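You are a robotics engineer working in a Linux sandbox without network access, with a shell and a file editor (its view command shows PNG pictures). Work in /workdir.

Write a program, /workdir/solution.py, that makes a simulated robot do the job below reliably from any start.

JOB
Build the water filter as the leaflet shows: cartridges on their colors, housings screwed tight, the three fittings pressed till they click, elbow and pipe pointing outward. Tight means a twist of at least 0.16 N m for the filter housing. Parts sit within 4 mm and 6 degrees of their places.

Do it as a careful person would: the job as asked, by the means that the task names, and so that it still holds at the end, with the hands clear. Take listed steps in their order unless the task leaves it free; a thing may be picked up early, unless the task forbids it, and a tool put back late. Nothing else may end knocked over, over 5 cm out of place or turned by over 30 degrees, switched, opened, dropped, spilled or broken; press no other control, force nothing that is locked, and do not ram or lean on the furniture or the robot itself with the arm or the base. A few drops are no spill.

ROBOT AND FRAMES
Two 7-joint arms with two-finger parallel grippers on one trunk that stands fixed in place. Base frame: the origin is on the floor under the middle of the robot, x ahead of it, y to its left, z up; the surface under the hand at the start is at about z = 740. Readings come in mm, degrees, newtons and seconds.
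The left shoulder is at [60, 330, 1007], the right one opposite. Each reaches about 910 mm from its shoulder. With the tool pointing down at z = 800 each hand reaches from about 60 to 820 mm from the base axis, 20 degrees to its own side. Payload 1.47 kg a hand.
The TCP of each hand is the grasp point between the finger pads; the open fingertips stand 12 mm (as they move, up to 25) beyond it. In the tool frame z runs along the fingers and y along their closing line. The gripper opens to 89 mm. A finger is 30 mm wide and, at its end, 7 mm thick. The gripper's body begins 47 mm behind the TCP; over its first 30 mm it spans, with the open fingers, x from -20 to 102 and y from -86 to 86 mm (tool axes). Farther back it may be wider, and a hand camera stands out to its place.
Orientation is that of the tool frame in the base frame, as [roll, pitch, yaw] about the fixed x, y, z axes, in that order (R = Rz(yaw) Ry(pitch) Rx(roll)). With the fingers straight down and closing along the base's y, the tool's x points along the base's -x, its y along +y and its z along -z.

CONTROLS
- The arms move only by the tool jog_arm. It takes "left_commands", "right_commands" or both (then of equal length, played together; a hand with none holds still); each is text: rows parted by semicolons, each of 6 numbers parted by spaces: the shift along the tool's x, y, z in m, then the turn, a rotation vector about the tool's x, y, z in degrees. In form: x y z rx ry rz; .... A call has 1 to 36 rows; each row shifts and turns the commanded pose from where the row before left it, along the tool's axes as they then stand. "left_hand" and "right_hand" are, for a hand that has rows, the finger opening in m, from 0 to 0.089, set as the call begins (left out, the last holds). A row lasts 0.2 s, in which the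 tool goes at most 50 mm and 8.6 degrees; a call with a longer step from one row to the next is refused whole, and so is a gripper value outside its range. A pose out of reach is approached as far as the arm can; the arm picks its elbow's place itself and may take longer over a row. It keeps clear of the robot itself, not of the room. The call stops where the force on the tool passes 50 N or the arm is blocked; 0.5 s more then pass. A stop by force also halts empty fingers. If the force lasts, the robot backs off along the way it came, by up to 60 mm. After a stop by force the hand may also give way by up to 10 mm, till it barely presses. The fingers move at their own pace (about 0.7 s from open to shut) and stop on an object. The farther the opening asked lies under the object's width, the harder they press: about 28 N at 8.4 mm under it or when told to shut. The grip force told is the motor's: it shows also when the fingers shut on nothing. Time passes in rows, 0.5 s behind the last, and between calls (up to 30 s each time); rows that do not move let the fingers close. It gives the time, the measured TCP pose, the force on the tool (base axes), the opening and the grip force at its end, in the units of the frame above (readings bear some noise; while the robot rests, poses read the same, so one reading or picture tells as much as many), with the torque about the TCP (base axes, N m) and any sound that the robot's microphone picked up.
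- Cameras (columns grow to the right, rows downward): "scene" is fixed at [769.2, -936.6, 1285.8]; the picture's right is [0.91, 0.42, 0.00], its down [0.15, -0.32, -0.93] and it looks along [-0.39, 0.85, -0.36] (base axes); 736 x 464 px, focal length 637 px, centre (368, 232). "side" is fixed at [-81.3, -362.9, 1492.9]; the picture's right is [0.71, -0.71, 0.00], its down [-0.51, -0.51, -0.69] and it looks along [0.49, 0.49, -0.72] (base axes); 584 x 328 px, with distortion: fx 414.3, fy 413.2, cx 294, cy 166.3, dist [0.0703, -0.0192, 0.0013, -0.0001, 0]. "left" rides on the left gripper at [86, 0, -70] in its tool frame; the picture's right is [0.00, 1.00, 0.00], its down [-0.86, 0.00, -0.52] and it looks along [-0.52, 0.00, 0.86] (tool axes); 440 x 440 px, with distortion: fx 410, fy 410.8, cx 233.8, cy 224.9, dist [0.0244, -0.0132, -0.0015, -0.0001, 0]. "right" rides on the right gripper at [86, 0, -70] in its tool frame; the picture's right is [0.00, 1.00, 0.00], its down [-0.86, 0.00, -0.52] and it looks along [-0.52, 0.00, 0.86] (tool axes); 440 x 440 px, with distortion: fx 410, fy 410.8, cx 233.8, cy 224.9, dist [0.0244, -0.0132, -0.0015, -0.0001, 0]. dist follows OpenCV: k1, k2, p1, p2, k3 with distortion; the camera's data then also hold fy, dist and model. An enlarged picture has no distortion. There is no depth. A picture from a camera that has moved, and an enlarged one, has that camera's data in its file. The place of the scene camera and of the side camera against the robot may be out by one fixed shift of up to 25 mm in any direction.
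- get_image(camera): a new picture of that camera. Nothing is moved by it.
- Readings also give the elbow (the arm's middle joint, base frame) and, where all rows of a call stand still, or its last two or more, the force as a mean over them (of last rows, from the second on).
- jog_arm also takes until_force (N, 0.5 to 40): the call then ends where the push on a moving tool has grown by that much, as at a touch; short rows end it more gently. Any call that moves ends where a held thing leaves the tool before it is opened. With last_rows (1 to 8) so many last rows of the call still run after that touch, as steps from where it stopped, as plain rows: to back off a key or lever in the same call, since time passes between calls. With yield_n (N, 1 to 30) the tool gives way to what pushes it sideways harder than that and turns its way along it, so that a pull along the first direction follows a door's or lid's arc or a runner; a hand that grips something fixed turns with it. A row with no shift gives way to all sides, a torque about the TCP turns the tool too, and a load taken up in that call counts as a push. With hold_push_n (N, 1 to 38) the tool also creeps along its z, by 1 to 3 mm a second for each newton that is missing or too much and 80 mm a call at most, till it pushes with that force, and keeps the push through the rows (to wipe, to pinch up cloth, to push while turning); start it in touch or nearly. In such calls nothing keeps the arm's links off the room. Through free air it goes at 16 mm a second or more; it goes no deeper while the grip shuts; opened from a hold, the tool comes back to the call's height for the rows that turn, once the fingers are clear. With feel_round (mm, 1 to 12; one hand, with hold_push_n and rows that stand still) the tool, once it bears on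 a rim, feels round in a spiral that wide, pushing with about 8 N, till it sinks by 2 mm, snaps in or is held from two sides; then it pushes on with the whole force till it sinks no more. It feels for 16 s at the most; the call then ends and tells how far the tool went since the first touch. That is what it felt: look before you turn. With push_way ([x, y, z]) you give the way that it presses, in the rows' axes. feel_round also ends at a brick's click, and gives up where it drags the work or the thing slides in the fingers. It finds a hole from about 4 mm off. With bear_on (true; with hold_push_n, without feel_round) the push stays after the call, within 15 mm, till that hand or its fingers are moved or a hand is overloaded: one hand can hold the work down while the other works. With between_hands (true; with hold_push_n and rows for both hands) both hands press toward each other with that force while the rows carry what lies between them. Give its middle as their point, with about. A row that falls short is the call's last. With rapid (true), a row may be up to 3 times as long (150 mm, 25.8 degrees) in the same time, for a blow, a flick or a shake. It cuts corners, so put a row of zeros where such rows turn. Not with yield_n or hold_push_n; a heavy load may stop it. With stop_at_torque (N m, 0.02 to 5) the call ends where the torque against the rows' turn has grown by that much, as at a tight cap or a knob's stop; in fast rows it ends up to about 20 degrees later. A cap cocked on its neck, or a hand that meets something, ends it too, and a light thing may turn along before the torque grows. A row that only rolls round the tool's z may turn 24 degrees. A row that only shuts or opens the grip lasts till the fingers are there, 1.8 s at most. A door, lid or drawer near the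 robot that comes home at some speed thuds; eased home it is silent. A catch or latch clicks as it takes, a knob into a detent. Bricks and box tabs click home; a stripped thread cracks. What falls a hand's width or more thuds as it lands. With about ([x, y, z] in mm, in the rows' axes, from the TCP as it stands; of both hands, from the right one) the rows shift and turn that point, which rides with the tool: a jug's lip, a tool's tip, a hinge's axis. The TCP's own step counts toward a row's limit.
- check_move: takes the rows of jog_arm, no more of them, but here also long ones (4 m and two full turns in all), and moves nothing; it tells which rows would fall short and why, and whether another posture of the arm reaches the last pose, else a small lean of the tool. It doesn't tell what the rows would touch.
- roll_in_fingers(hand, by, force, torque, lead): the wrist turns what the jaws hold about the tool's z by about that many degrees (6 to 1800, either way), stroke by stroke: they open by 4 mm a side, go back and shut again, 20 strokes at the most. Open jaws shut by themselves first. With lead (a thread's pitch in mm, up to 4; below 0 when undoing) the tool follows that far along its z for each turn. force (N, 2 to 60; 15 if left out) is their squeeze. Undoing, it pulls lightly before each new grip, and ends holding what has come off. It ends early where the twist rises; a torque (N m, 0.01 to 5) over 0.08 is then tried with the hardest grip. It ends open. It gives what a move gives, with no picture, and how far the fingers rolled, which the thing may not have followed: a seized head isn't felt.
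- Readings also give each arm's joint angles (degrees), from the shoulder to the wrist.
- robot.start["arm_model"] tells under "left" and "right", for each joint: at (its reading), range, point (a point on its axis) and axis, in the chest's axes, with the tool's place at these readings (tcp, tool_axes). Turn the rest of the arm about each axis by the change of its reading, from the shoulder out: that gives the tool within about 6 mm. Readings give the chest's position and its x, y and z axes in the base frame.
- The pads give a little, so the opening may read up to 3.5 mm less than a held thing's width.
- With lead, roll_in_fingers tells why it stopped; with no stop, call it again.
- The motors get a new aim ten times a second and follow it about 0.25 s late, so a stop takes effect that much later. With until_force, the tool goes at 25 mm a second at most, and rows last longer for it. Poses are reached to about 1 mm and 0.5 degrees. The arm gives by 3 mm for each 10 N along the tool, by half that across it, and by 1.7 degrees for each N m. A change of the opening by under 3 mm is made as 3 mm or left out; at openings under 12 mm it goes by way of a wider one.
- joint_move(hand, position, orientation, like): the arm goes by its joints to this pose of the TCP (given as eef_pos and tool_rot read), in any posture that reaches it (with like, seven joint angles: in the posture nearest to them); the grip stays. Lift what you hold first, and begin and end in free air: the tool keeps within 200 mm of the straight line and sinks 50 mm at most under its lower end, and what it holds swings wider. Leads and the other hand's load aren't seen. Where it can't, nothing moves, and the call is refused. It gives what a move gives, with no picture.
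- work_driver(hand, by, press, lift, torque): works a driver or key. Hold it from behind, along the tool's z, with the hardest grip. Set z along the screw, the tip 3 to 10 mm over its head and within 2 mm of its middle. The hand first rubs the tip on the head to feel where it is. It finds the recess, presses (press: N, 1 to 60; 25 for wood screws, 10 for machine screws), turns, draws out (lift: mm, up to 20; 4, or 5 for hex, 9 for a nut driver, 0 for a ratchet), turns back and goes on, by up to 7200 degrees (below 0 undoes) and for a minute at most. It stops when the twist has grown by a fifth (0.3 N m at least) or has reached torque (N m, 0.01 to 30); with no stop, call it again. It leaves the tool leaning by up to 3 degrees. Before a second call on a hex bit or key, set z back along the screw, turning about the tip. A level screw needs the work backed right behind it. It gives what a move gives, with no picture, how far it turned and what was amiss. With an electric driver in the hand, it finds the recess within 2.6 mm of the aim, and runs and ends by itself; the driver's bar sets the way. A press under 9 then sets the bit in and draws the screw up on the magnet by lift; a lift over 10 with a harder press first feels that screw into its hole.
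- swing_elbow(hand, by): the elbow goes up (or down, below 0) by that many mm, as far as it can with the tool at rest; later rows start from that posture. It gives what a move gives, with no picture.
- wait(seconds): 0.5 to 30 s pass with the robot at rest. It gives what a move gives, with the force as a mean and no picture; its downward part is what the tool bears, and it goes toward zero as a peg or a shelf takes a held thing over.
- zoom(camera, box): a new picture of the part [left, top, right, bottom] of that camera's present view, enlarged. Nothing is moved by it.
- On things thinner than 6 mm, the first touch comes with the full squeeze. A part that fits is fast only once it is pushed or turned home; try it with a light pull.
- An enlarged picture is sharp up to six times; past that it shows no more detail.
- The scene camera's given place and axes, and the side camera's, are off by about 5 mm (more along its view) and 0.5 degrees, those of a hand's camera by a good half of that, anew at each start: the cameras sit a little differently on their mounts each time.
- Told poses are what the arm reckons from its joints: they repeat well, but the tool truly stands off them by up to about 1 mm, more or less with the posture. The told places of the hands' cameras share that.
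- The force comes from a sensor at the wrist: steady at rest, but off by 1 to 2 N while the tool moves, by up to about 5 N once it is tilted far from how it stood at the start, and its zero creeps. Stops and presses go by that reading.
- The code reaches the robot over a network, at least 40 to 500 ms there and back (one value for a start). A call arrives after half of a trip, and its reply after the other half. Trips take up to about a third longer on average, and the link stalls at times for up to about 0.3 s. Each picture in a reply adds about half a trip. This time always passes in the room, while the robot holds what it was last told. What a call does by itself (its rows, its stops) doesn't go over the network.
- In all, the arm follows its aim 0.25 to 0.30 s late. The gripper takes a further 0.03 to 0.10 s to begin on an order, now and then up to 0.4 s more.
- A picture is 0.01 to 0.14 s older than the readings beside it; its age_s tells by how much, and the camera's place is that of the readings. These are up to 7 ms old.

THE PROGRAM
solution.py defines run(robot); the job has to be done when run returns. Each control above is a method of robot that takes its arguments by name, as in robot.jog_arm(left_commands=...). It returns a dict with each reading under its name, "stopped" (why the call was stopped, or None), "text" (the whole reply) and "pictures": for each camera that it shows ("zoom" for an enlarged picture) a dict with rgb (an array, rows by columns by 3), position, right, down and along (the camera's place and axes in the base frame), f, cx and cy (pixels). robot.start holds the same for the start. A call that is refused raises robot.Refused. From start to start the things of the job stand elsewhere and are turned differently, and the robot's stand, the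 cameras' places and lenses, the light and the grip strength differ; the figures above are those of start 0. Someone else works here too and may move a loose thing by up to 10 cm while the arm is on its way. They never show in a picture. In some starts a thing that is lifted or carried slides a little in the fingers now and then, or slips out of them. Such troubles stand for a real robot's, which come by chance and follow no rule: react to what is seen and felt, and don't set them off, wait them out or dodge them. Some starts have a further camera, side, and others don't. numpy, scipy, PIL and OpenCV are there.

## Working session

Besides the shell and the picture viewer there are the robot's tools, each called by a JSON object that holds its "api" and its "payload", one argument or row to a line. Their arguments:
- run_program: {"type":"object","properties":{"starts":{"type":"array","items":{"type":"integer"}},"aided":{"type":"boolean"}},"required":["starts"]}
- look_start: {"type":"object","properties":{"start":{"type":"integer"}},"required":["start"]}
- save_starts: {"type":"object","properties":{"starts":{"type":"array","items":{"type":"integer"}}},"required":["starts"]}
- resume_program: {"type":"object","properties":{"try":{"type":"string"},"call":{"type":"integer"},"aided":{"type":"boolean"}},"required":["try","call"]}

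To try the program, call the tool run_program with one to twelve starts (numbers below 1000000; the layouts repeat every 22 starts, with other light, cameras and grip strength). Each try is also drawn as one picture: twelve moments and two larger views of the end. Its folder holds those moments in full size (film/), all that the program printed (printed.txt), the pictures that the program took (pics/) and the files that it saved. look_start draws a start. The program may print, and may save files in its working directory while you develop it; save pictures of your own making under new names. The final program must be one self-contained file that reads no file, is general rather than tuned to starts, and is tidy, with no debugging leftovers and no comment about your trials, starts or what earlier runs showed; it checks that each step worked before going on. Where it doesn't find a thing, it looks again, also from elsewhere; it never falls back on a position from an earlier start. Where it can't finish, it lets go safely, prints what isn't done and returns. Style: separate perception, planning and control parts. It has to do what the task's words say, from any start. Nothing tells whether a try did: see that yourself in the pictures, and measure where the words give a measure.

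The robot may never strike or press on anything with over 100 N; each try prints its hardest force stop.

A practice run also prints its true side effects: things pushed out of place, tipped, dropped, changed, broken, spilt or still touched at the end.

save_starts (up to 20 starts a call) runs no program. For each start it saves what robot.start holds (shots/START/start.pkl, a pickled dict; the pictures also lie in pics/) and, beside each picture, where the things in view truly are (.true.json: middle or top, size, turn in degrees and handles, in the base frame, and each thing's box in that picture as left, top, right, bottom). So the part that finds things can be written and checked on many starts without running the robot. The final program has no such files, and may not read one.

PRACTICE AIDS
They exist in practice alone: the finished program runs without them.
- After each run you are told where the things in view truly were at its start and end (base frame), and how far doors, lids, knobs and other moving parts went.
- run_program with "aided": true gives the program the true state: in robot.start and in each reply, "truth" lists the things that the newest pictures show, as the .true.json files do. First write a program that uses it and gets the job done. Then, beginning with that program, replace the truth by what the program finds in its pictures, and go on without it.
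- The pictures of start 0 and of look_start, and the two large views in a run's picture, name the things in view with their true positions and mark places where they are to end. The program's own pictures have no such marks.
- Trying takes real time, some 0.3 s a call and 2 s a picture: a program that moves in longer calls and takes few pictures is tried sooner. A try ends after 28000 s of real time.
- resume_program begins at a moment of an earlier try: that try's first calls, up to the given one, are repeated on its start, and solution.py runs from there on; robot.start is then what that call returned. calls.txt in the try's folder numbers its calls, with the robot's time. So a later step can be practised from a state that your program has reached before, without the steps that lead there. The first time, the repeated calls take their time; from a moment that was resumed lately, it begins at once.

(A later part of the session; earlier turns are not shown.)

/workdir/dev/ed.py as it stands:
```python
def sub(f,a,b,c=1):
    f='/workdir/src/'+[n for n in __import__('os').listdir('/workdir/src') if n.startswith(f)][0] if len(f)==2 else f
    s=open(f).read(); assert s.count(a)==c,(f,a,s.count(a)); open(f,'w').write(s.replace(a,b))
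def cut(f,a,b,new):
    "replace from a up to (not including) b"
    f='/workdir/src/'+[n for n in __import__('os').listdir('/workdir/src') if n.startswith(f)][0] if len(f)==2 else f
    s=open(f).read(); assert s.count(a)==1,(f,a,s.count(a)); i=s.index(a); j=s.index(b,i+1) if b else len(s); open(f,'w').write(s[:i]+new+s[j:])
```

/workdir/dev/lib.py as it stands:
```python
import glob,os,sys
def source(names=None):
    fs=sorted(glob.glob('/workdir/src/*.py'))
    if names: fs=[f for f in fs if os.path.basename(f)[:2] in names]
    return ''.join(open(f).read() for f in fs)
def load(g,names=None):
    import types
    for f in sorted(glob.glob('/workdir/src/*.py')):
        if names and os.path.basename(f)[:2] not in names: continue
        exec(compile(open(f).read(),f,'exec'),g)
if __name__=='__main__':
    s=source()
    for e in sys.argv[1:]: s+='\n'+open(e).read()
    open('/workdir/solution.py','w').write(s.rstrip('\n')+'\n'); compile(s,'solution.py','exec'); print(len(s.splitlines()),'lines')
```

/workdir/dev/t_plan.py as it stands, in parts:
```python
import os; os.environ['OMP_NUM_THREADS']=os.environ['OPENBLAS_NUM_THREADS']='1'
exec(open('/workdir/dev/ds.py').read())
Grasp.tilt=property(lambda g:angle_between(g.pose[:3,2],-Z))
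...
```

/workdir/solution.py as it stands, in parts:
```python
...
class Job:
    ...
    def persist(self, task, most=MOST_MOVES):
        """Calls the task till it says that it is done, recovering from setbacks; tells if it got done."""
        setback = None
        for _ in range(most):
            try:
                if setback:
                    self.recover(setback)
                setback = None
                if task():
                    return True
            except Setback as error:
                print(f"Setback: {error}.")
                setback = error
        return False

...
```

```bash
cd /workdir && cat src/00_head.py src/20_kit.py src/45_finder.py
```

```text
"""Builds the water filter with two arms.

Parts of this file: geometry, the kit's models, the robot's model, perception,
planning, control and the job itself. Lengths are in mm, angles in degrees
unless a name says otherwise, and a pose is a 4 x 4 matrix.
"""
import copy
import heapq
import itertools
from contextlib import contextmanager
from dataclasses import dataclass, field, replace
from functools import cached_property, lru_cache, partial

import cv2
import numpy as np
from scipy.spatial import distance
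from scipy.spatial.transform import Rotation


# =============================================================================
# The kit's models
# =============================================================================
# A part's frame has its origin in the middle of the end that meets the base,
# z along its axis and x toward its barb or spout. The base's frame lies on its
# plate, with x from IN to OUT and y from the pins to the sockets. The board's
# frame lies on its top, with x toward the risers' holders and y toward the
# leaflet. The leaflet's frame lies under the middle of its lower edge.

TABLE_TOP = 740.0
BOARD_THICKNESS = 12.0
BOARD_HALF = np.array([420.0, 165.0])
BASE_HALF = np.array([140.0, 70.0])
BASE_THICKNESS = 32.0
NECK_HEIGHT = 12.0
PIN_HEIGHT = 13.0
RISER_DEPTH = 16.0
SOCKETS = [np.array([x, 26.0, 0]) for x in (-88, 0, 88)]
PINS = {"elbow": np.array([-115.0, -47, 0]), "knob": np.array([0.0, -47, 0]),
        "pipe": np.array([115.0, -47, 0])}
RISER_HOLDERS = [np.array([205.0, y, 0]) for y in (-30, 40, 110)]
PIPE_HOLDER = np.array([300.0, -60, 0])
HOLDER_HEIGHT = 22.0
HOUSING_BORE = Cylinder(-Z, 85 * Z, 25)
THREAD_LEAD = 2.1                   # mm a turn
THREAD_LENGTH = 6.3


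def rectangle(half, height=0.0):
    return [(x * half[0], y * half[1], height) for x, y in ((-1, -1), (1, -1), (1, 1), (-1, 1))]


def base_shape():
    solids = [Box((*-BASE_HALF, -BASE_THICKNESS), (*BASE_HALF, 0))]
    solids += [Cylinder(socket, socket + NECK_HEIGHT * Z, 24.5) for socket in SOCKETS]
    solids += [Cylinder(pin, pin + PIN_HEIGHT * Z, 5) for pin in PINS.values()]
    shape = Shape(3.0, solids, [(x, y, 0) for x in (44, -44, 130, -130) for y in (0, 60, -62)])
    shape.polygon(rectangle(BASE_HALF), spacing=7)
    for socket in SOCKETS:
        shape.lathe([(24.3, 0, 0), (24.3, 11.4, 0), (20.3, 11.4, 1), (20.3, 0, 0), (7.1, 0, 1),
                     (7.1, -12, 0)], socket)
    for pin in PINS.values():
        shape.lathe([(5, 0, 0), (5, 12, 0), (4, 13, 1), (0, 13, 0)], pin)
    return shape


def holder_shape():
    shape = Shape(2.5, [Cylinder((0, 0, 0), HOLDER_HEIGHT * Z, 15.5)])
    shape.lathe([(15.4, 0, 0), (15.4, 21, 0), (14.6, 22, 0), (11.4, 22, 1), (11.4, 0, 0)])
    return shape


def board_shape():
    solids = [Box((*-BOARD_HALF, -BOARD_THICKNESS), (*BOARD_HALF, 0))]
    solids += [Cylinder(place, place + 16 * Z, 12.5) for place in RISER_HOLDERS]
    shape = Shape(12.0, solids, [(x, y, 0) for x in range(-400, 401, 100) for y in (-150, 0, 150)])
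    shape.polygon(rectangle(BOARD_HALF))
    return shape


def leaflet_shape():
    face = shift(0, 0, 3) @ turn(X, 62)
    discs = [(52, 61, 0), (95, 61, 0), (138, 61, 0)]
    solids = [Box((-212, 0, -6), (212, 297, 0), face), Box((-210, 45, -70), (210, 220, 0), face),
              Box((-213, -5, 0), (213, 195, 4)), Box((-210, 12, 0), (210, 100, 25))]
    shape = Shape(10.0, solids, apply(face, [discs[1], discs[0], discs[2], (-118, 83, 0),
                                             (-96, 75, 0), (-73, 66, 0)]))
    for corners in ([(-210, 0, 0), (210, 0, 0), (210, 297, 0), (-210, 297, 0)],
                    [(27, 12, 0), (163, 12, 0), (163, 83, 0), (27, 83, 0)]):
        shape.polygon(apply(face, corners), face[:3, 2])
    shape.spacing = 3.0
    for disc in discs:
        shape.lathe([(14, 0, 1), (0, 0, 0)], apply(face, disc), face[:3, 2])
    return shape


def riser_shape():
    shape = Shape(2.0, [Cylinder((0, 0, 0), 68 * Z, 7)])
    shape.lathe([(4.3, 5, 0), (4.3, 0, 1), (5.8, 0, 0), (7, 1.2, 1), (7, 66.8, 1), (5.8, 68, 0),
                 (4.3, 68, 1), (4.3, 63, 0)])
    return shape


def cartridge_shape():
    shape = Shape(3.0, [Cylinder((0, 0, 0), 80 * Z, 20)])
    shape.lathe([(8, 10, 0), (8, 1.5, 1), (9.5, 0, 0), (19.7, 0.3, 1), (19.7, 79.7, 1),
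                 (9.5, 80, 0), (8, 78.5, 1), (8, 70, 0)])
    return shape


def housing_shape():
    shape = Shape(3.0, [Cylinder((0, 0, 0), 93 * Z, 28.6), Cylinder(93 * Z, 110 * Z, 17)])
    shape.lathe([(25.5, 0, 0), (28.3, 0, 1), (28.3, 16, 1), (27.7, 16, 0), (27.7, 84, 1),
                 (27.7, 89, 1), (24, 93, 1), (16.9, 93, 0), (16.9, 108, 0), (14.7, 110, 1),
                 (0, 110, 0)], clear=(3,))
    return shape


def knob_shape():
    shape = Shape(2.0, [Cylinder((0, 0, 0), 24 * Z, 14)])
    shape.lathe([(5.2, 8, 0), (5.2, 1.2, 1), (6.4, 0, 0), (13.9, 0.3, 1), (13.9, 21, 1),
                 (11, 24, 1), (0, 24, 0)])
    return shape


def elbow_shape():
    barb = 24.1 * Z
    shape = Shape(2.0, [Cylinder((0, 0, 0), 34 * Z, 12), Cylinder(barb + 12 * X, barb + 29 * X, 6.2),
                        Cylinder(barb + 29 * X, barb + 35 * X, 4.5)])
    shape.lathe([(5.2, 8, 0), (5.2, 1.2, 1), (6.4, 0, 0), (11.9, 0.3, 1), (11.9, 14, 1),
                 (11.9, 32, 1), (10, 34, 1), (0, 34, 0)])
    shape.lathe([(5.4, 11, 0), (5.4, 21, 0), (6.4, 21, 0), (5, 27, 0), (6.4, 27, 0), (4, 35, 1),
                 (0, 35, 0)], barb, X)
    return shape


def pipe_shape():
    def arc(centre, radius, headings):
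        return [np.array(centre) + radius * level(angle)[[0, 2, 1]] for angle in headings]

    path = np.array([40 * Z, *arc((22, 0, 103), 22, (180, 157, 135, 112, 90)),
                     *arc((43, 0, 113), 12, (90, 60, 30, 0)), (55, 0, 100)])
    tube = [Cylinder(path[a], path[b], 4.9) for a, b in itertools.pairwise((0, 1, 3, 5, 6, 8, 10))]
    shape = Shape(2.5, [Cylinder((0, 0, 0), 40 * Z, 11), *tube])
    shape.lathe([(5.2, 8, 0), (5.2, 1.2, 0), (6.4, 0, 0), (10.9, 0.3, 1), (10.9, 14, 1),
                 (10.9, 38.2, 1), (9.5, 40, 0), (0, 40, 0)])
    for start, end in itertools.pairwise(path):
        shape.lathe([(4.8, 0, 0), (4.8, np.linalg.norm(end - start), 0)], start, end - start)
    shape.lathe([(4.8, -1, 0), (4.8, 0, 1), (0, 0, 0)], path[-1], -Z)
    return shape


@dataclass(eq=False)
class Kind:
    """What a thing looks like, how it can rest on a level top, and where it may be held."""
    name: str
    shape: Shape
    colour: str
    rests: tuple
    rare_rests: tuple = ()
    holds: tuple = ()               # heights on the part for the pads' lowest corner
    round: bool = False             # the same however it is turned about its axis
    reversible: bool = False        # the same with either end up

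    @property
    def length(self):
        return self.shape.points[:, 2].max()


UPRIGHT, LYING, UPTURNED = np.eye(4), turn(Y, -90), turn(X, 180)
BOARD = Kind("board", board_shape(), "green", (UPRIGHT,))
LEAFLET = Kind("leaflet", leaflet_shape(), "blue", (UPRIGHT,))
BASE = Kind("base", base_shape(), "white", (UPRIGHT,))
HOLDER = Kind("holder", holder_shape(), "green", (UPRIGHT,), round=True)
RISER = Kind("riser", riser_shape(), "yellow", (UPRIGHT, LYING), holds=(35, 42, 49, 20),
             round=True, reversible=True)
CARTRIDGES = {colour: Kind(f"{colour} cartridge", cartridge_shape(), colour, (UPRIGHT, LYING),
                           holds=(34, 46, 22, 58), round=True, reversible=True)
              for colour in ("orange", "black", "white")}
HOUSING = Kind("housing", housing_shape(), "blue", (LYING, UPRIGHT), (UPTURNED,),
               holds=(62, 50, 72, 95, 38), round=True)
KNOB = Kind("knob", knob_shape(), "red", (UPRIGHT, LYING, UPTURNED), holds=(3, 8, 13), round=True)
ELBOW = Kind("elbow", elbow_shape(), "blue",
             (turn(Y, 12) @ turn(X, 90), turn(Y, 12) @ turn(X, -90), UPRIGHT), (UPTURNED,),
             holds=(3, 7, 12, 18))
PIPE = Kind("pipe", pipe_shape(), "steel", (turn(X, 94), turn(X, -94)), (UPRIGHT,),
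            holds=(94, 43, 4, 14, 24, 55))
PARTS = [HOUSING] * 3 + [RISER] * 3 + [KNOB, ELBOW, *CARTRIDGES.values(), PIPE]

# =============================================================================
# Perception: the model of the table, and finding things on it
# =============================================================================

LEAST_RATING = 0.36     # a thing that the pictures show less well than this isn't there
SURE_RATING = 0.5


@dataclass(eq=False)
class Thing:
    kind: Kind
    pose: np.ndarray = None         # None while it isn't known where the thing is
    mounted: bool = False           # it sits in its place on the base
    wound: float = 0.0              # how far it has been screwed down
    fast: bool = False              # it is tight or has clicked
    doubted: bool = False           # it has to be looked for before it is handled
    handled: bool = False           # it has been lifted, and so may have dropped onto the base
    inspected: bool = False         # it has been looked at from two sides since it was last handled
    refuted: list = field(default_factory=list)     # poses that a closer look didn't bear out

    @property
    def solids(self):
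        return [solid.moved(self.pose) for solid in self.kind.shape.solids]

    @property
    def points(self):
        return apply(self.pose, self.kind.shape.points)

    @property
    def middle(self):
        return apply(self.pose, self.kind.shape.middle)

    @property
    def leans(self):
        return mismatch(self.kind, self.pose, nearest_rest(self.kind, self.pose)) > 2.5

    def askew(self, pose):
        """How far the upright thing is turned from the heading of a pose, if it has a heading."""
        return 0.0 if self.kind.round else abs(wrap(heading(pose[:3, 0]) - heading(self.pose[:3, 0])))


class World:
    """Where the things are believed to be."""

    def __init__(self):
        self.board, self.leaflet, self.base = Thing(BOARD), Thing(LEAFLET), Thing(BASE)
        self.holder, self.parts = Thing(HOLDER), [Thing(kind) for kind in PARTS]
        self.table_edge = 0.0       # the x at which the table begins

    def loads(self, thing):
        """The parts that are mounted on a thing."""
        return [part for part in self.parts if part.mounted and thing is self.base]

    def stack(self, pose):
        """The parts that are mounted in this place on the base, from the inside out."""
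        here = [part for part in self.loads(self.base) if np.linalg.norm((part.pose - pose)[:2, 3]) < 12]
        return sorted(here, key=lambda part: part.kind.length)

    def put(self, thing, pose):
        """Notes where a thing is, and so where the things are that it carries."""
        if thing is self.board:
            self.holder.pose = pose @ shift(PIPE_HOLDER)
        for part in self.loads(thing):
            part.pose = pose @ inverse(thing.pose) @ part.pose
        thing.pose, thing.doubted = pose, False

    def things(self, but=()):
        return [thing for thing in (self.board, self.holder, self.leaflet, self.base, *self.parts)
                if thing.pose is not None and thing not in but]

    def solids(self, but=()):
        """What stands on the table and on the board, the board's own holders included."""
        return [solid for thing in self.things(but) for solid in thing.solids[thing is self.board:]]

    def appearance(self, thing):
        """The thing's kind as it looks with what is mounted on it, and the solids that may hide it."""
        kind, loads = thing.kind, self.loads(thing)
        if loads:
            kind = replace(kind, shape=kind.shape.carrying(
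                [(part.kind.shape, inverse(thing.pose) @ part.pose) for part in loads]))
        return kind, self.solids(but=(thing, *loads))

    def floor(self, points, kind):
        """The height of the table, the board, the base's plate or a socket's rim under the points."""
        height = np.where(points[..., 0] < self.table_edge, TABLE_TOP - 60, TABLE_TOP)
        for top, half in ((self.board, BOARD_HALF), (self.base, BASE_HALF)):
            if kind.name in (top.kind.name, LEAFLET.name):
                break
            if top.pose is not None:
                local = apply(inverse(top.pose), points)[..., :2]
                height = np.where((np.abs(local) <= half).all(-1), top.pose[2, 3], height)
                for socket in SOCKETS if top is self.base else ():
                    height += NECK_HEIGHT * (np.abs(np.linalg.norm(local - socket[:2], axis=-1) - 22.5) < 2.5)
        return height

    def plausibility(self, thing, pose):
        """0 for a pose off the table or inside another thing; less than 1 if it is unlikely."""
        if thing is self.board:
            return 1.0
        points = apply(pose, thing.kind.shape.points)
        centre, others = points.mean(0), self.things(but=(thing, self.board, self.holder, *self.loads(thing)))
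        gaps = np.min([np.full(len(points), 99.0), *(solid.distance(points) for other in others
                                                     for solid in other.solids[:1 if other is self.base else None])], 0)
        inside = gaps < -4
        for housing in (other for other in others if other.kind is HOUSING):
            inside &= HOUSING_BORE.moved(housing.pose).distance(points) > 0
        if inside.mean() > 0.03 or centre[0] < self.table_edge - 3:
            return 0.0
        contacts = np.float32(points[(gaps < 4) | (points[:, 2] - self.floor(points, thing.kind) < 4), :2])
        borne = len(contacts) and cv2.pointPolygonTest(cv2.convexHull(contacts), centre[:2].tolist(), True) > -12
        doubts = sum(mismatch(thing.kind, pose, other) < 12 for other in thing.refuted)
        doubts += any(angle_between(pose[2, :3], rest[2, :3]) < 45 for rest in thing.kind.rare_rests)
        return (1.0 if borne else 0.8) * 0.75 ** doubts

    def settled(self, kind, pose):
        """The pose raised or lowered till the thing touches what is under it."""
        points = apply(pose, kind.shape.points)
        return shift(0, 0, (self.floor(points, kind) - points[:, 2]).max()) @ pose

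    def straddles(self, kind, pose):
        """Whether the thing lies across a step."""
        return np.ptp(self.floor(apply(pose, kind.shape.points), kind)) > 1

    def tipped(self, kind, pose):
        """The pose into which a part that lies across a step is tilted by its weight."""
        centre = apply(pose, kind.shape.centroid)
        for span in (21, 7, 2.3, 0.8):
            angles = np.linspace(-span, span, 5)
            poses = np.array([turn(X, a, centre) @ turn(Y, b, centre) @ pose for a in angles for b in angles])
            points = apply(poses, thinned(kind.shape.skin, 1500))
            rises = (self.floor(points, kind) - points[..., 2]).max(1)
            pose = poses[rises.argmin()]
        return shift(0, 0, rises.min()) @ pose


class Evidence:
    """A picture prepared for trying very many poses against it."""
< truncated lines 326-335 >
...TOP)
        pixels = tolerance * self.scale
        disc = cv2.getStructuringElement(cv2.MORPH_ELLIPSE, (2 * round(0.6 * pixels) + 1,) * 2)
        self.edges = np.stack([cv2.GaussianBlur(cv2.dilate(
            np.float32(strength * ramp(np.cos(along - angle), 0.2, 0.9)), disc), (0, 0), pixels / 2)
            for angle in np.linspace(0, 2 * np.pi, self.DIRECTIONS, False)])
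        self.clear = np.ones(self.colour.shape, np.uint8)
        for screen in [*view.fingers, *screens]:
            outline, depth = view.project(screen.surface(screen.reach / 3))
            if (depth > 20).any():
                cv2.fillConvexPoly(self.clear, cv2.convexHull(np.int32(outline[depth > 20])), 0)
        self.clear[[0, -1]] = self.clear[:, [0, -1]] = 0

    def _locate(self, places, offsets):
        pose, view = self.view.pose, self.view
        local = (np.float32((places - pose[:3, 3]) @ pose[:3, :3]).T[:, :, None]
                 + np.float32(offsets @ pose[:3, :3]).T[:, None])
        rays = local[:2] / np.maximum(local[2], 1)
        column, row = (np.clip(rays[k] * view.focal + np.float32(view.centre[k] + 0.5), 0,
                               view.size[k] - 1).astype(np.int32) for k in (0, 1))
        return rays, row, column

    def colour_at(self, places, offsets):
        """For each place, the sum of the colour's likeness at the offsets, and how many show."""
        _, row, column = self._locate(places, offsets)
        clear = self.clear[row, column]
        return np.array([(self.colour[row, column] * clear).sum(1), clear.sum(1)])

    def busy_at(self, places, offset, radius):
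        """For each place, how full of edges the picture is around the offset."""
        size = 2 * round(radius * self.scale) + 1
        _, row, column = self._locate(places, offset)
        return cv2.blur(self.edges.max(0) * self.clear, (size, size))[row, column][:, 0]

    def edges_at(self, places, offsets, tangents):
        """The same for the strength of edges that run along the tangents."""
        rays, row, column = self._locate(places, offsets)
        x, y, z = np.float32(tangents @ self.view.pose[:3, :3]).T
        angle = np.arctan2(y - rays[1] * z, x - rays[0] * z)
        direction = np.rint(angle * (self.DIRECTIONS / np.pi)).astype(np.int32) % self.DIRECTIONS
        clear = self.clear[row, column]
        return np.array([(self.edges[direction, row, column] * clear).sum(1), clear.sum(1)])


@dataclass
class Search:
    """Where to look for a thing's middle, and how finely."""
    low: np.ndarray
    high: np.ndarray
    step: float = 3.0
    headings: np.ndarray = field(default_factory=lambda: np.arange(0, 360, 10))

    def around(self, point, reach):
        return replace(self, low=np.maximum(self.low, point - reach), high=np.minimum(self.high, point + reach))


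def search_area(world, thing, middle=None, reach=None):
    """The search for a thing around a point, or else wherever it may stand."""
    if thing is world.board:
        return Search(np.array([250, -200, 0]), np.array([750, 350, 0]), 10, np.arange(-100, -79, 2))
    board = world.board.pose[:3, 3]
    if thing is world.leaflet:
        return Search(board + (185, -500, 0), board + (450, 400, 0), 4, np.arange(-130, -49, 3))
    search = Search(board + (-200, -560, 0), board + (400, 560, 0))
    if thing is world.base:
        search = replace(search, step=6, headings=np.arange(0, 360, 6))
    return search if middle is None else search.around(middle, reach)


def propose(world, kind, rests, views, search, screens, count=16):
    """The likeliest rough poses of a thing, out of all places, rests and headings."""
    shape = kind.shape
    grid = np.stack(np.meshgrid(*(np.arange(low, high, search.step) for low, high
                                  in zip(search.low[:2], search.high[:2])), [0]), -1).reshape(-1, 3)
    grid[:, 2] = world.floor(grid, kind)
    evidence = [Evidence(view, kind.colour, screens, search.step) for view in views]
    found = []
    for rest in rests:
        key = min(shape.spots, key=lambda spot: np.linalg.norm(spot - shape.middle))
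        rest = shift(*-apply(rest, key)[:2], -apply(rest, shape.points)[:, 2].min()) @ rest
        key = apply(rest, key)[None]
        places = grid if kind is BOARD else grid[promising(evidence, grid, key, kind)]
        near = [(item, item.view.shows(places + key, border=-30 - 0.4 * np.ptp(shape.points, axis=0).max()))
                for item in evidence]
        marks = thinned(np.stack(shape.edges(apply(inverse(rest), (0, -1, 450))), 1), 60)
        spots = thinned(shape.spots, 20)
        period = 1 if kind.round and abs(rest[2, 2]) > 0.9 else 180 if kind.reversible else 360
        for angle in search.headings[search.headings < period]:
            pose = turn(Z, angle) @ rest
            edge, colour = np.zeros((2, 2, len(places)))
            for item, shown in near:
                colour[:, shown] += item.colour_at(places[shown], apply(pose, spots))
                edge[:, shown] += item.edges_at(places[shown], apply(pose, marks[:, 0]),
                                                marks[:, 1] @ pose[:3, :3].T)
            score = (edge[0] / (edge[1] + 0.25 * len(marks))
                     * (0.2 + colour[0] / (colour[1] + 0.1 * len(spots))))
            found += [(score[k], shift(places[k]) @ pose) for k in np.argsort(-score)[:12]]
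    chosen = []
    for _, pose in sorted(found, key=lambda entry: -entry[0]):
        if len(chosen) < count and all(mismatch(kind, pose, other) > 3 * search.step for other in chosen):
            chosen.append(pose)
    return chosen


def promising(evidence, grid, key, kind):
    """The places where the colour shows; for a thing of no hue, edges have to be near too."""
    keep = np.zeros(len(grid), bool)
    for item in evidence:
        hopeful = item.colour_at(grid, key)[0] > 0.3
        if kind.colour not in HUES:
            hopeful &= item.busy_at(grid, key, 0.12 * np.ptp(kind.shape.points, axis=0).max()) > 0.25
        keep |= hopeful
    return keep


def mismatch(kind, pose, other):
    """How far apart two poses put the ends of a thing, alike ends counting as the same."""
    low, high = kind.shape.points.min(0), kind.shape.points.max(0)
    ends = [low[2] * Z, high[2] * Z] + ([] if kind.round else [high[0] * X + high[2] * Z, low])
    here, there = apply(pose, ends), apply(other, ends)
    return min(np.linalg.norm(here - there[::way], axis=1).max()
               for way in ((1, -1) if kind.reversible else (1,)))


def colour_support(colour, spots, views, screens=()):
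    """The share of the visible spots that have this colour."""
    values = []
    for view in views:
        shown = view.shows(spots, screens)
        if shown.any():
            values += list(sample(view.likeness(colour), view.project(spots[shown])[0][None])[0])
    return float(np.mean(values or [0]))


def share_shown(kind, pose, views, screens):
    """How much of a thing in this pose any of the pictures can show."""
    return np.any([view.shows(apply(pose, kind.shape.spots), screens) for view in views], axis=0).mean()


def rating(kind, pose, views, screens=()):
    """From 0 to 1, how well the pictures show this thing in this pose."""
    support, count = edge_support(kind.shape, pose, views, screens)
    covers = [solid.moved(pose) for solid in kind.shape.covers]
    colour = colour_support(kind.colour, apply(pose, kind.shape.spots), views, [*screens, *covers])
    return support * count / (count + 10) * (0.25 + 0.75 * colour)


def refine(world, kind, pose, views, screens, spreads):
    """Fits a thing that rests on something: as its weight lays it if the pictures agree, else leaning."""
    def fit(resting, sink, lean, rounds=len(spreads), start=None):
        belief = Belief(resting, (20, 20, sink, lean, lean, 30))
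        return fit_pose(kind.shape, belief, views, spreads[-rounds:], screens, start)

    flat = world.settled(kind, nearest_rest(kind, pose))
    if kind not in PARTS:
        return fit(flat, 0.001, 0.001)
    leaning = fit(pose, 6, 12)
    lowered = world.settled(kind, leaning)
    if abs(lowered[2, 3] - leaning[2, 3]) < 9:
        leaning = fit(lowered, 1.0, 12, 2, leaning)
    points, straddles = apply(leaning, kind.shape.points), world.straddles(kind, leaning)
    propped = straddles or any(solid.distance(points).min() < 4 for solid in screens)
    fits = [(leaning, 0.0), (fit(flat, 0.2, 0.3), 0.05 if propped else 0.2)]
    if straddles:
        fits.append((fit(world.tipped(kind, fit(world.tipped(kind, pose), 0.7, 2)), 0.7, 2, 3), 0.07))
    return max(fits, key=lambda entry: edge_support(kind.shape, entry[0], views, screens)[0] + entry[1])[0]


def nearest_rest(kind, pose):
    """The pose tipped by the least angle into an attitude in which the thing rests."""
    turns = []
    for rest in kind.rests + kind.rare_rests + (UPTURNED,) * kind.reversible:
        up = pose[:3, :3] @ rest[2, :3]
        if kind.round and abs(rest[2, 2]) < 0.5:
            up = unit(Z - pose[:3, 2] * pose[2, 2] + 1e-6 * pose[:3, 0])
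        turns.append((angle_between(up, Z), np.cross(up, Z) + 1e-12))
    angle, axis = min(turns, key=lambda entry: entry[0])
    return turn(axis, angle, apply(pose, kind.shape.middle)) @ pose


def leaning_rests(kind):
    """Attitudes in which a part may lie with one end or one side propped up."""
    lying = [rest for rest in kind.rests if abs(rest[2, 2]) < 0.5]
    angles = (18, 40, 65) if kind.reversible else (18, -18, 40, -40, -65, 65)
    pitched = [turn(np.cross(rest[:3, 2], Z), angle) @ rest for rest in lying for angle in angles]
    rolled = [rest @ turn(Z, angle) for rest in lying for angle in (25, -25) if not kind.round]
    return pitched + rolled


def detect(world, thing, views, search):
    """The thing's best pose in the pictures, with its rating; known things are left out."""
    kind, screens = world.appearance(thing)
    known = world.solids(but=(thing, world.board, world.base, *world.loads(thing)))
    known.append(Box((-500, -1000, TABLE_TOP - 1), (world.table_edge, 1000, TABLE_TOP)))
    base = [] if thing is world.base or world.base.pose is None else world.base.solids
    masks = [known + base] + [known + base[1:]] * thing.handled

    def best_of(best, poses):
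        for pose in poses:
            pose = refine(world, kind, pose, views, screens, (1.5 * search.step, 3, 2, 1.2, 1))
            score = rating(kind, pose, views, screens) * world.plausibility(thing, pose)
            if kind in PARTS:
                score *= 0.75 + 0.25 * ramp(share_shown(kind, pose, views, screens), 0.3, 0.8)
            best = max(best, (score, pose), key=lambda entry: entry[0])
        return best

    best = 0.0, None
    for rests, mask in itertools.product((kind.rests, kind.rare_rests, leaning_rests(kind)), masks):
        if rests and best[0] < SURE_RATING:
            earlier, best = best, best_of(best, propose(world, kind, rests, views, search, mask))
            while earlier[0] + 0.02 < best[0] < 0.7:
                earlier, best = best, best_of(best, jostled(kind, best[1]))
        if rests is kind.rare_rests and best[0] >= LEAST_RATING:
            search = search.around(apply(best[1], kind.shape.middle), 70)
    return best


def jostled(kind, pose):
    """Poses a little beside this one, from which a fit that got stuck may do better."""
    middle = apply(pose, kind.shape.middle)
    return [shift(2.5 * level(way)) @ turn(Z, angle, middle) @ pose
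            for way, angle in zip(range(0, 360, 45), itertools.cycle((4, -4, 0)))]


def find_table_edge(board, views):
    """The x of the table's near edge: where the pictures change most on the way off the board."""
    found = []
    for view, along in itertools.product(views, range(-400, 401, 50)):
        start = apply(board, (along, -BOARD_HALF[1] - 7, -BOARD_THICKNESS))
        strip = start - np.arange(0, 70, 0.5)[:, None, None] * X + np.arange(-10, 11, 2)[:, None] * Y
        if view.shows(strip.reshape(-1, 3)).all():
            profile = sample(view.tones(1.0), view.project(strip)[0]).mean(1)
            found.append(strip[2 + np.linalg.norm(profile[4:] - profile[:-4], axis=1).argmax(), 0, 0])
    return float(np.median(found or [board[0, 3] - BOARD_HALF[1] - 30]))


CLOSE_SPREADS = (4, 2.5, 1.5, 1.0, 0.6)


def track(world, thing, views):
    """The pose of the base or of a part near the one believed, with its rating."""
    if thing.mounted:
        return track_mounted(world, thing, thing.pose, views)
    kind, screens = world.appearance(thing)
    if kind in PARTS:
        pose = refine(world, kind, thing.pose, views, screens, CLOSE_SPREADS)
    else:
        pose = fit_pose(kind.shape, Belief(thing.pose, (2, 2, 0.001, 0.001, 0.001, 0.6)), views,
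                        CLOSE_SPREADS, screens)
    return rating(kind, pose, views, screens), pose


def track_mounted(world, thing, seat, views):
    """The pose of a part that should sit in this seat, with its rating; 0 if it is beside it."""
    kind, screens = thing.kind, world.solids(but=(thing, world.base))
    screens += [solid.moved(shift(0, 0, -2)) for solid in world.base.solids]
    pose = fit_pose(kind.shape, Belief(seat, (1.5, 1.5, 1, 1.5, 1.5, 10)), views, CLOSE_SPREADS[1:], screens)
    return rating(kind, pose, views, screens) * (np.linalg.norm((pose - seat)[:2, 3]) < 5), pose


def fit_held(kind, pose, view):
    """Where the part in the hand is: as it was gripped, or slid or swung if that fits clearly better."""
    closing, pads = view.tool[:3, 1], apply(view.tool, 8 * Z)
    down = unit(closing * closing[2] - Z)
    axes, hinge = np.c_[np.cross(closing, down), closing, down], apply(inverse(pose), pads)
    cases = [(0.0, (0.7, 0.6, 0.4, 0.6, 1.5, 3), pose)]
    cases += [(0.12, (0.7, 0.6, 20, 0.6, 1.5, 3), shift(way * down) @ pose) for way in range(-5, 44, 6)]
    cases += [(0.05, (1.0, 0.6, 1.0, 0.6, 15, 3), turn(closing, angle, pads) @ pose)
              for angle in (5, -5, 12, -12, 22, -22, 33, -33)]
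    cases += [(0.17, (10, 0.6, 10, 0.6, 15, 3), shift(axes @ (aside, 0, way)) @ turn(closing, angle, pads) @ pose)
              for aside, way, angle in itertools.product((-7, 7), (-7, 7, 18), (-16, 0, 16))]
    fits = [(fit_pose(kind.shape, Belief(pose, sigma, axes, hinge), [view], CLOSE_SPREADS[not doubt:], start=start),
             doubt) for doubt, sigma, start in cases]
    return max(fits, key=lambda fit: edge_support(kind.shape, fit[0], [view])[0] - fit[1])[0]


def socket_colours(world, views):
    """The colours of the sockets' floors, from IN to OUT."""
    screens = world.solids(but=(world.base,))
    ring = 13.5 * np.array([level(angle) for angle in range(0, 360, 20)])
    match = {(k, colour): colour_support(colour, apply(world.base.pose, socket + ring), views, screens)
             for k, socket in enumerate(SOCKETS) for colour in CARTRIDGES}
    return max(itertools.permutations(CARTRIDGES), key=lambda order: sum(map(match.get, enumerate(order))))
```

```bash
cd /workdir && python3 - <<'E'
import sys
sys.path.insert(0,'/workdir/dev')
from ed import *
sub('80',"            except Setback as error:\n                print(f\"Setback: {error}.\")","            except (Setback, ValueError, cv2.error) as error:\n                print(f\"Setback: {error}.\")")
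E
python3 dev/lib.py && awk 'length>120' solution.py | wc -l && python3 -m pyflakes solution.py 2>&1 | head; time timeout 550 python3 dev/t_plan.py 0 1 2 3 2>&1 | tail
```

```text
2669 lines
0
python3.13: No module named pyflakes
The above exception was the direct cause of the following exception:

Traceback (most recent call last):
  File "/workdir/dev/t_plan.py", line 48, in <module>
    for l in pmap(one,[int(a) for a in sys.argv[1:]] or [start_of(p) for p in DATA if start_of(p) not in (22,23,25)]): print(l,flush=True)
             ~~~~^^^^^^^^^^^^^^^^^^^^^^^^^^^^^^^^^^^^^^^^^^^^^^^^^^^^^^^^^^^^^^^^^^^^^^^^^^^^^^^^^^^^^^^^^^^^^^^^^^^^
  File "<string>", line 41, in pmap
FileNotFoundError: [Errno 2] No such file or directory: '/workdir/dev/world_0.pkl'
real	0m0.920s
user	0m0.425s
sys	0m0.178s
```

```bash
cd /workdir && ls dev/world_*.pkl | tr '\n' ' '; time timeout 550 python3 dev/t_plan.py $(ls dev/world_*.pkl | head -4 | sed 's/.*world_//;s/.pkl//') 2>&1 | tail
```

```text
dev/world_103.pkl dev/world_22.pkl dev/world_23.pkl dev/world_24.pkl dev/world_25.pkl dev/world_3.pkl dev/world_4.pkl dev/world_44.pkl dev/world_45.pkl dev/world_47.pkl dev/world_48.pkl dev/world_49.pkl dev/world_5.pkl dev/world_50.pkl dev/world_52.pkl dev/world_53.pkl dev/world_54.pkl dev/world_56.pkl dev/world_57.pkl dev/world_58.pkl dev/world_6.pkl dev/world_66.pkl dev/world_67.pkl dev/world_68.pkl dev/world_73.pkl dev/world_74.pkl dev/world_75.pkl dev/world_76.pkl dev/world_77.pkl dev/world_78.pkl dev/world_79.pkl dev/world_80.pkl dev/world_81.pkl dev/world_82.pkl dev/world_83.pkl dev/world_84.pkl dev/world_85.pkl dev/world_86.pkl dev/world_87.pkl dev/world_90.pkl dev/world_92.pkl dev/world_95.pkl dev/world_96.pkl dev/world_98.pkl 103: risR15c2 risR0c0 risR0c0 whiR15c1 blaL0c1 oraL0c0 houL90c6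 scr0/300(1s) houL60c3 scr0/300(1s) houR52c2 scr0/300(1s) knoL30c3 press20c0 elb>LL90c7(21s) elb~L30c5 turn15/-40 turn30/-40 turn15/-30 turn30/-60 turn15/-10 press20c0 pip~L70c7[NOROUTE](12s) turn0/195 press40c0 t=64
22: risL0c1 risL0c1 risL0c1 whiL0c0 blaL0c0 oraL0c0 houL60c1 scr0/300(1s) houL52c2 scr0/300(1s) houL52c2 scr0/300(1s) knoL15c2 press20c0 elb~L45c4 turn15/-90 press0c1 pip~L70c6 turn0/150 press40c0 t=23
23: risR0c1 risR0c0 risR0c1 whiL0c1 blaL0c0 oraL0c0 houL60c1 scr0/300(1s) hou>SL90c5 houL0c0 scr0/300(1s) houL60c2 scr0/300(1s) knoL15c2 press20c0 elb~L38c3 turn15/-90 turn15/-30 press0c0 pip~R52c5 turn0/190 turn0/20 press40c0 t=27
24: risR0c1 risR0c0 risR0c0 whiR0c0 blaR0c0 oraR0c0 houL52c2 scr0/300(1s) houL52c2 scr0/300(1s) houR60c2 scr0/270(1s) knoR15c2 press20c0 elb>LL90c6 elb~L38c4 turn15/87 turn15/48 press0c1 pip~R45c4 turn0/195 press40c0 t=33
real	1m24.152s
user	2m19.222s
sys	0m1.773s
```

{"api": "run_program", "payload": {
  "starts": [220,221,222,223,224,225]
}}

```text
start 220: the program ran to its end; ended at 1353 s after 686 calls; force stops 0; side effects: none; picture: runs/027_start220/film.png
truly, at the start (base frame, mm): water filter base middle [402.0, 130.0, 774.0], turned -90.0 degrees; riser tube middle [540.0, -76.0, 786.0], turned -90.0 degrees; white sediment cartridge middle [534.0, 192.0, 792.0], turned -167.0 degrees; riser tube middle [470.0, -76.0, 786.0], turned -90.0 degrees; black carbon cartridge middle [579.0, 126.0, 792.0], turned -176.0 degrees; riser tube middle [400.0, -75.0, 786.0], turned -90.0 degrees; orange mineral cartridge middle [508.0, 71.0, 792.0], turned -15.0 degrees; filter housing middle [553.0, 500.0, 780.0], turned -16.0 degrees; filter housing middle [388.0, 539.0, 780.0], turned -17.0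 degrees; filter housing middle [306.0, -171.0, 780.0], turned -173.0 degrees; inlet elbow middle [476.0, 349.0, 762.0], turned 100.0 degrees; red flow knob middle [276.0, 58.0, 764.0], turned -122.0 degrees; outlet pipe middle [597.0, 30.0, 760.0], turned 148.0 degrees; green kit board middle [432.0, 130.0, 757.0], turned -90.0 degrees; water filter leaflet middle [750.0, 61.0, 873.0], turned -88.0 degrees
truly, at the end (base frame, mm): water filter base middle [401.0, 130.0, 774.0], turned -90.0 degrees; riser tube middle [428.0, 42.0, 802.0], turned -48.0 degrees; white sediment cartridge middle [427.0, 218.0, 824.0], turned -151.0 degrees; riser tube middle [428.0, 130.0, 802.0], turned -50.0 degrees; black carbon cartridge middle [429.0, 129.0, 824.0], turned 149.0 degrees; riser tube middle [428.0, 218.0, 802.0], turned -86.0 degrees; orange mineral cartridge middle [428.0, 42.0, 824.0], turned -44.0 degrees; filter housing middle [427.0, 218.0, 839.0], turned -33.0 degrees; filter housing middle [428.0, 42.0, 839.0], turned 113.0 degrees; filter housing middle [427.0, 130.0, 839.0], turned -170.0 degrees; inlet elbow middle [355.0, 256.0, 801.0], turned -90.0 degrees; red flow knob middle [354.0, 130.0, 796.0], turned -135.0 degrees; outlet pipe middle [355.0, -10.0, 850.0], turned -90.0 degrees
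Setback: the housing isn't where it was.
Setback: the housing slipped out of the fingers.
Setback: the left arm was stopped on its way: stopped (left hand): the held thing left the tool; the commanded pose is now the measured one.
Setback: the pipe slipped out of the fingers.
The water filter is built.

start 221: the program ran to its end; ended at 1156 s after 591 calls; force stops 0; side effects: none; picture: runs/027_start221/film.png
truly, at the start (base frame, mm): water filter base middle [376.0, 70.0, 774.0], turned 62.0 degrees; riser tube middle [536.0, -140.0, 786.0], turned -91.0 degrees; white sediment cartridge middle [590.0, 376.0, 792.0], turned -160.0 degrees; riser tube middle [467.0, -138.0, 786.0], turned -91.0 degrees; black carbon cartridge middle [548.0, 174.0, 792.0], turned 95.0 degrees; riser tube middle [397.0, -137.0, 786.0], turned -91.0 degrees; orange mineral cartridge middle [584.0, 435.0, 792.0], turned -178.0 degrees; filter housing middle [392.0, 323.0, 780.0], turned 74.0 degrees; filter housing middle [375.0, 459.0, 780.0], turned 163.0 degrees; filter housing middle [549.0, -291.0, 780.0], turned -170.0 degrees; inlet elbow middle [561.0, 260.0, 762.0], turned -150.0 degrees; red flow knob middle [536.0, -60.0, 764.0], turned 83.0 degrees; outlet pipe middle [484.0, -208.0, 761.0], turned 121.0 degrees; green kit board middle [431.0, 67.0, 757.0], turned -91.0 degrees; water filter leaflet middle [775.0, 45.0, 873.0], turned -84.0 degrees
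truly, at the end (base frame, mm): water filter base middle [375.0, 70.0, 774.0], turned 61.0 degrees; riser tube middle [395.0, 160.0, 802.0], turned -141.0 degrees; white sediment cartridge middle [310.0, 5.0, 824.0], turned 110.0 degrees; riser tube middle [353.0, 82.0, 802.0], turned -131.0 degrees; black carbon cartridge middle [352.0, 82.0, 824.0], turned 53.0 degrees; riser tube middle [311.0, 6.0, 802.0], turned -116.0 degrees; orange mineral cartridge middle [396.0, 160.0, 824.0], turned 168.0 degrees; filter housing middle [310.0, 5.0, 839.0], turned 99.0 degrees; filter housing middle [352.0, 83.0, 839.0], turned 12.0 degrees; filter housing middle [395.0, 160.0, 839.0], turned -36.0 degrees; inlet elbow middle [355.0, -63.0, 801.0], turned 59.0 degrees; red flow knob middle [416.0, 47.0, 796.0], turned 129.0 degrees; outlet pipe middle [484.0, 171.0, 850.0], turned 61.0 degrees
Setback: the white cartridge isn't where it was.
The water filter is built.

start 222: the program ran to its end; ended at 1132 s after 623 calls; force stops 0; side effects: none; picture: runs/027_start222/film.png
truly, at the start (base frame, mm): water filter base middle [455.0, 5.0, 774.0], turned -90.0 degrees; riser tube middle [595.0, -200.0, 786.0], turned -90.0 degrees; white sediment cartridge middle [597.0, -70.0, 792.0], turned 10.0 degrees; riser tube middle [525.0, -200.0, 786.0], turned -90.0 degrees; black carbon cartridge middle [329.0, 113.0, 792.0], turned -34.0 degrees; riser tube middle [455.0, -200.0, 786.0], turned -90.0 degrees; orange mineral cartridge middle [331.0, -11.0, 792.0], turned -19.0 degrees; filter housing middle [607.0, 316.0, 780.0], turned 7.0 degrees; filter housing middle [621.0, 63.0, 780.0], turned 173.0 degrees; filter housing middle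 [494.0, -398.0, 780.0], turned 134.0 degrees; inlet elbow middle [303.0, 231.0, 750.0], turned -123.0 degrees; red flow knob middle [303.0, -79.0, 752.0], turned -133.0 degrees; outlet pipe middle [639.0, -255.0, 757.0], turned -77.0 degrees; green kit board middle [485.0, 5.0, 757.0], turned -90.0 degrees; water filter leaflet middle [811.0, 61.0, 873.0], turned -96.0 degrees
truly, at the end (base frame, mm): water filter base middle [455.0, 5.0, 774.0], turned -90.0 degrees; riser tube middle [481.0, -82.0, 802.0], turned -86.0 degrees; white sediment cartridge middle [480.0, 93.0, 824.0], turned 49.0 degrees; riser tube middle [481.0, 6.0, 802.0], turned -77.0 degrees; black carbon cartridge middle [481.0, 5.0, 824.0], turned -64.0 degrees; riser tube middle [481.0, 93.0, 802.0], turned -97.0 degrees; orange mineral cartridge middle [480.0, -82.0, 824.0], turned -48.0 degrees; filter housing middle [481.0, 5.0, 839.0], turned 116.0 degrees; filter housing middle [481.0, 93.0, 839.0], turned 10.0 degrees; filter housing middle [481.0, -83.0, 839.0], turned -128.0 degrees; inlet elbow middle [407.0, 132.0, 801.0], turned -89.0 degrees; red flow knob middle [408.0, 5.0, 796.0], turned -131.0 degrees; outlet pipe middle [408.0, -135.0, 850.0], turned -90.0 degrees
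The water filter is built.

start 223: the program ran to its end; ended at 1125 s after 569 calls; force stops 0; side effects: none; picture: runs/027_start223/film.png
truly, at the start (base frame, mm): water filter base middle [535.0, 30.0, 774.0], turned -105.0 degrees; riser tube middle [689.0, -152.0, 786.0], turned -90.0 degrees; white sediment cartridge middle [559.0, 322.0, 792.0], turned 144.0 degrees; riser tube middle [619.0, -152.0, 786.0], turned -90.0 degrees; black carbon cartridge middle [461.0, 397.0, 792.0], turned 120.0 degrees; riser tube middle [549.0, -152.0, 786.0], turned -90.0 degrees; orange mineral cartridge middle [660.0, 453.0, 792.0], turned -55.0 degrees; filter housing middle [640.0, 333.0, 780.0], turned 84.0 degrees; filter housing middle [440.0, 285.0, 780.0], turned -105.0 degrees; filter housing middle [716.0, -3.0, 780.0], turned 9.0 degrees; inlet elbow middle [719.0, 373.0, 762.0], turned 51.0 degrees; red flow knob middle [633.0, -189.0, 764.0], turned -163.0 degrees; outlet pipe middle [566.0, -270.0, 761.0], turned -24.0 degrees; green kit board middle [579.0, 53.0, 757.0], turned -90.0 degrees
truly, at the end (base frame, mm): water filter base middle [535.0, 30.0, 774.0], turned -105.0 degrees; riser tube middle [538.0, -62.0, 802.0], turned -98.0 degrees; white sediment cartridge middle [583.0, 108.0, 824.0], turned 113.0 degrees; riser tube middle [560.0, 24.0, 802.0], turned -46.0 degrees; black carbon cartridge middle [560.0, 23.0, 824.0], turned 87.0 degrees; riser tube middle [583.0, 109.0, 802.0], turned -102.0 degrees; orange mineral cartridge middle [538.0, -62.0, 824.0], turned -65.0 degrees; filter housing middle [538.0, -62.0, 839.0], turned 98.0 degrees; filter housing middle [560.0, 24.0, 839.0], turned -139.0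 degrees; filter housing middle [582.0, 109.0, 839.0], turned 50.0 degrees; inlet elbow middle [521.0, 165.0, 801.0], turned -104.0 degrees; red flow knob middle [489.0, 42.0, 796.0], turned -103.0 degrees; outlet pipe middle [454.0, -94.0, 850.0], turned -105.0 degrees
The water filter is built.

start 224: the program ran to its end; ended at 1329 s after 613 calls; force stops 0; side effects: none; picture: runs/027_start224/film.png
truly, at the start (base frame, mm): water filter base middle [623.0, 294.0, 774.0], turned -1.0 degrees; riser tube middle [694.0, -81.0, 786.0], turned -90.0 degrees; white sediment cartridge middle [673.0, 83.0, 792.0], turned -36.0 degrees; riser tube middle [624.0, -81.0, 786.0], turned -90.0 degrees; black carbon cartridge middle [570.0, 448.0, 792.0], turned 134.0 degrees; riser tube middle [554.0, -80.0, 786.0], turned -90.0 degrees; orange mineral cartridge middle [745.0, 458.0, 792.0], turned -168.0 degrees; filter housing middle [670.0, 505.0, 780.0], turned 28.0 degrees; filter housing middle [431.0, 283.0, 780.0], turned 142.0 degrees; filter housing middle [567.0, -195.0, 780.0], turned -49.0 degrees; inlet elbow middle [438.0, 127.0, 762.0], turned 56.0 degrees; red flow knob middle [663.0, 184.0, 764.0], turned 27.0 degrees; outlet pipe middle [717.0, -257.0, 761.0], turned 177.0 degrees; green kit board middle [585.0, 124.0, 757.0], turned -90.0 degrees
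truly, at the end (base frame, mm): water filter base middle [622.0, 295.0, 774.0], turned 0.0 degrees; riser tube middle [710.0, 321.0, 802.0], turned -34.0 degrees; white sediment cartridge middle [533.0, 321.0, 824.0], turned -54.0 degrees; riser tube middle [622.0, 321.0, 802.0], turned -95.0 degrees; black carbon cartridge middle [622.0, 321.0, 824.0], turned 134.0 degrees; riser tube middle [534.0, 322.0, 802.0], turned -12.0 degrees; orange mineral cartridge middle [710.0, 320.0, 824.0], turned -167.0 degrees; filter housing middle [622.0, 321.0, 839.0], turned 10.0 degrees; filter housing middle [534.0, 322.0, 839.0], turned 39.0 degrees; filter housing middle [710.0, 321.0, 839.0], turned 176.0 degrees; inlet elbow middle [495.0, 249.0, 801.0], turned 0.0 degrees; red flow knob middle [622.0, 248.0, 796.0], turned 16.0 degrees; outlet pipe middle [762.0, 247.0, 850.0], turned 0.0 degrees
Setback: the knob slipped out of the fingers.
The water filter is built.

start 225: the program ran to its end; ended at 1425 s after 664 calls; force stops 0; side effects: none; picture: runs/027_start225/film.png
truly, at the start (base frame, mm): water filter base middle [531.0, 58.0, 774.0], turned -174.0 degrees; riser tube middle [635.0, -159.0, 786.0], turned -90.0 degrees; white sediment cartridge middle [555.0, 196.0, 792.0], turned 93.0 degrees; riser tube middle [565.0, -159.0, 786.0], turned -90.0 degrees; black carbon cartridge middle [555.0, 277.0, 792.0], turned 134.0 degrees; riser tube middle [495.0, -160.0, 786.0], turned -90.0 degrees; orange mineral cartridge middle [413.0, 257.0, 792.0], turned -112.0 degrees; filter housing middle [491.0, 462.0, 780.0], turned 70.0 degrees; filter housing middle [525.0, 351.0, 780.0], turned 60.0 degrees; filter housing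 middle [380.0, -306.0, 780.0], turned -124.0 degrees; inlet elbow middle [371.0, 384.0, 762.0], turned -46.0 degrees; red flow knob middle [429.0, -64.0, 764.0], turned 119.0 degrees; outlet pipe middle [408.0, -208.0, 761.0], turned 106.0 degrees; green kit board middle [523.0, 45.0, 757.0], turned -90.0 degrees
truly, at the end (base frame, mm): water filter base middle [531.0, 58.0, 774.0], turned -173.0 degrees; white sediment cartridge middle [622.0, 43.0, 824.0], turned 67.0 degrees; riser tube middle [535.0, 32.0, 802.0], turned -74.0 degrees; black carbon cartridge middle [535.0, 32.0, 824.0], turned 96.0 degrees; riser tube middle [447.0, 22.0, 802.0], turned -86.0 degrees; orange mineral cartridge middle [448.0, 22.0, 824.0], turned -119.0 degrees; filter housing middle [447.0, 22.0, 839.0], turned 31.0 degrees; filter housing middle [622.0, 42.0, 839.0], turned -14.0 degrees; filter housing middle [534.0, 32.0, 839.0], turned 20.0 degrees; inlet elbow middle [652.0, 119.0, 801.0], turned -174.0 degrees; red flow knob middle [526.0, 104.0, 796.0], turned -54.0 degrees; outlet pipe middle [387.0, 88.0, 850.0], turned -172.0 degrees
Setback: the hand met something on its way to the pipe.
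The water filter is built.
```

```bash
cd /workdir && ls runs/027_start220 runs/027_start220/film && tail -5 runs/027_start220/calls.txt | cut -c1-250 && md5sum solution.py && cp solution.py /tmp/solution_027.py && cp -r src /tmp/src_v8
```

```text
runs/027_start220:
calls.txt
film
film.png
pics
printed.txt
solution.py

runs/027_start220/film:
00_0s.png
01_40s.png
02_111s.png
03_157s.png
04_222s.png
05_312s.png
06_446s.png
07_619s.png
08_852s.png
09_997s.png
10_1173s.png
11_1353s.png
681 1346.0 s jog_arm
682 1347.3 s wait
683 1347.7 s get_image
684 1349.1 s joint_move
685 1352.7 s joint_move
42d82cc5ff4d92f6a00561da3932d826  solution.py
```

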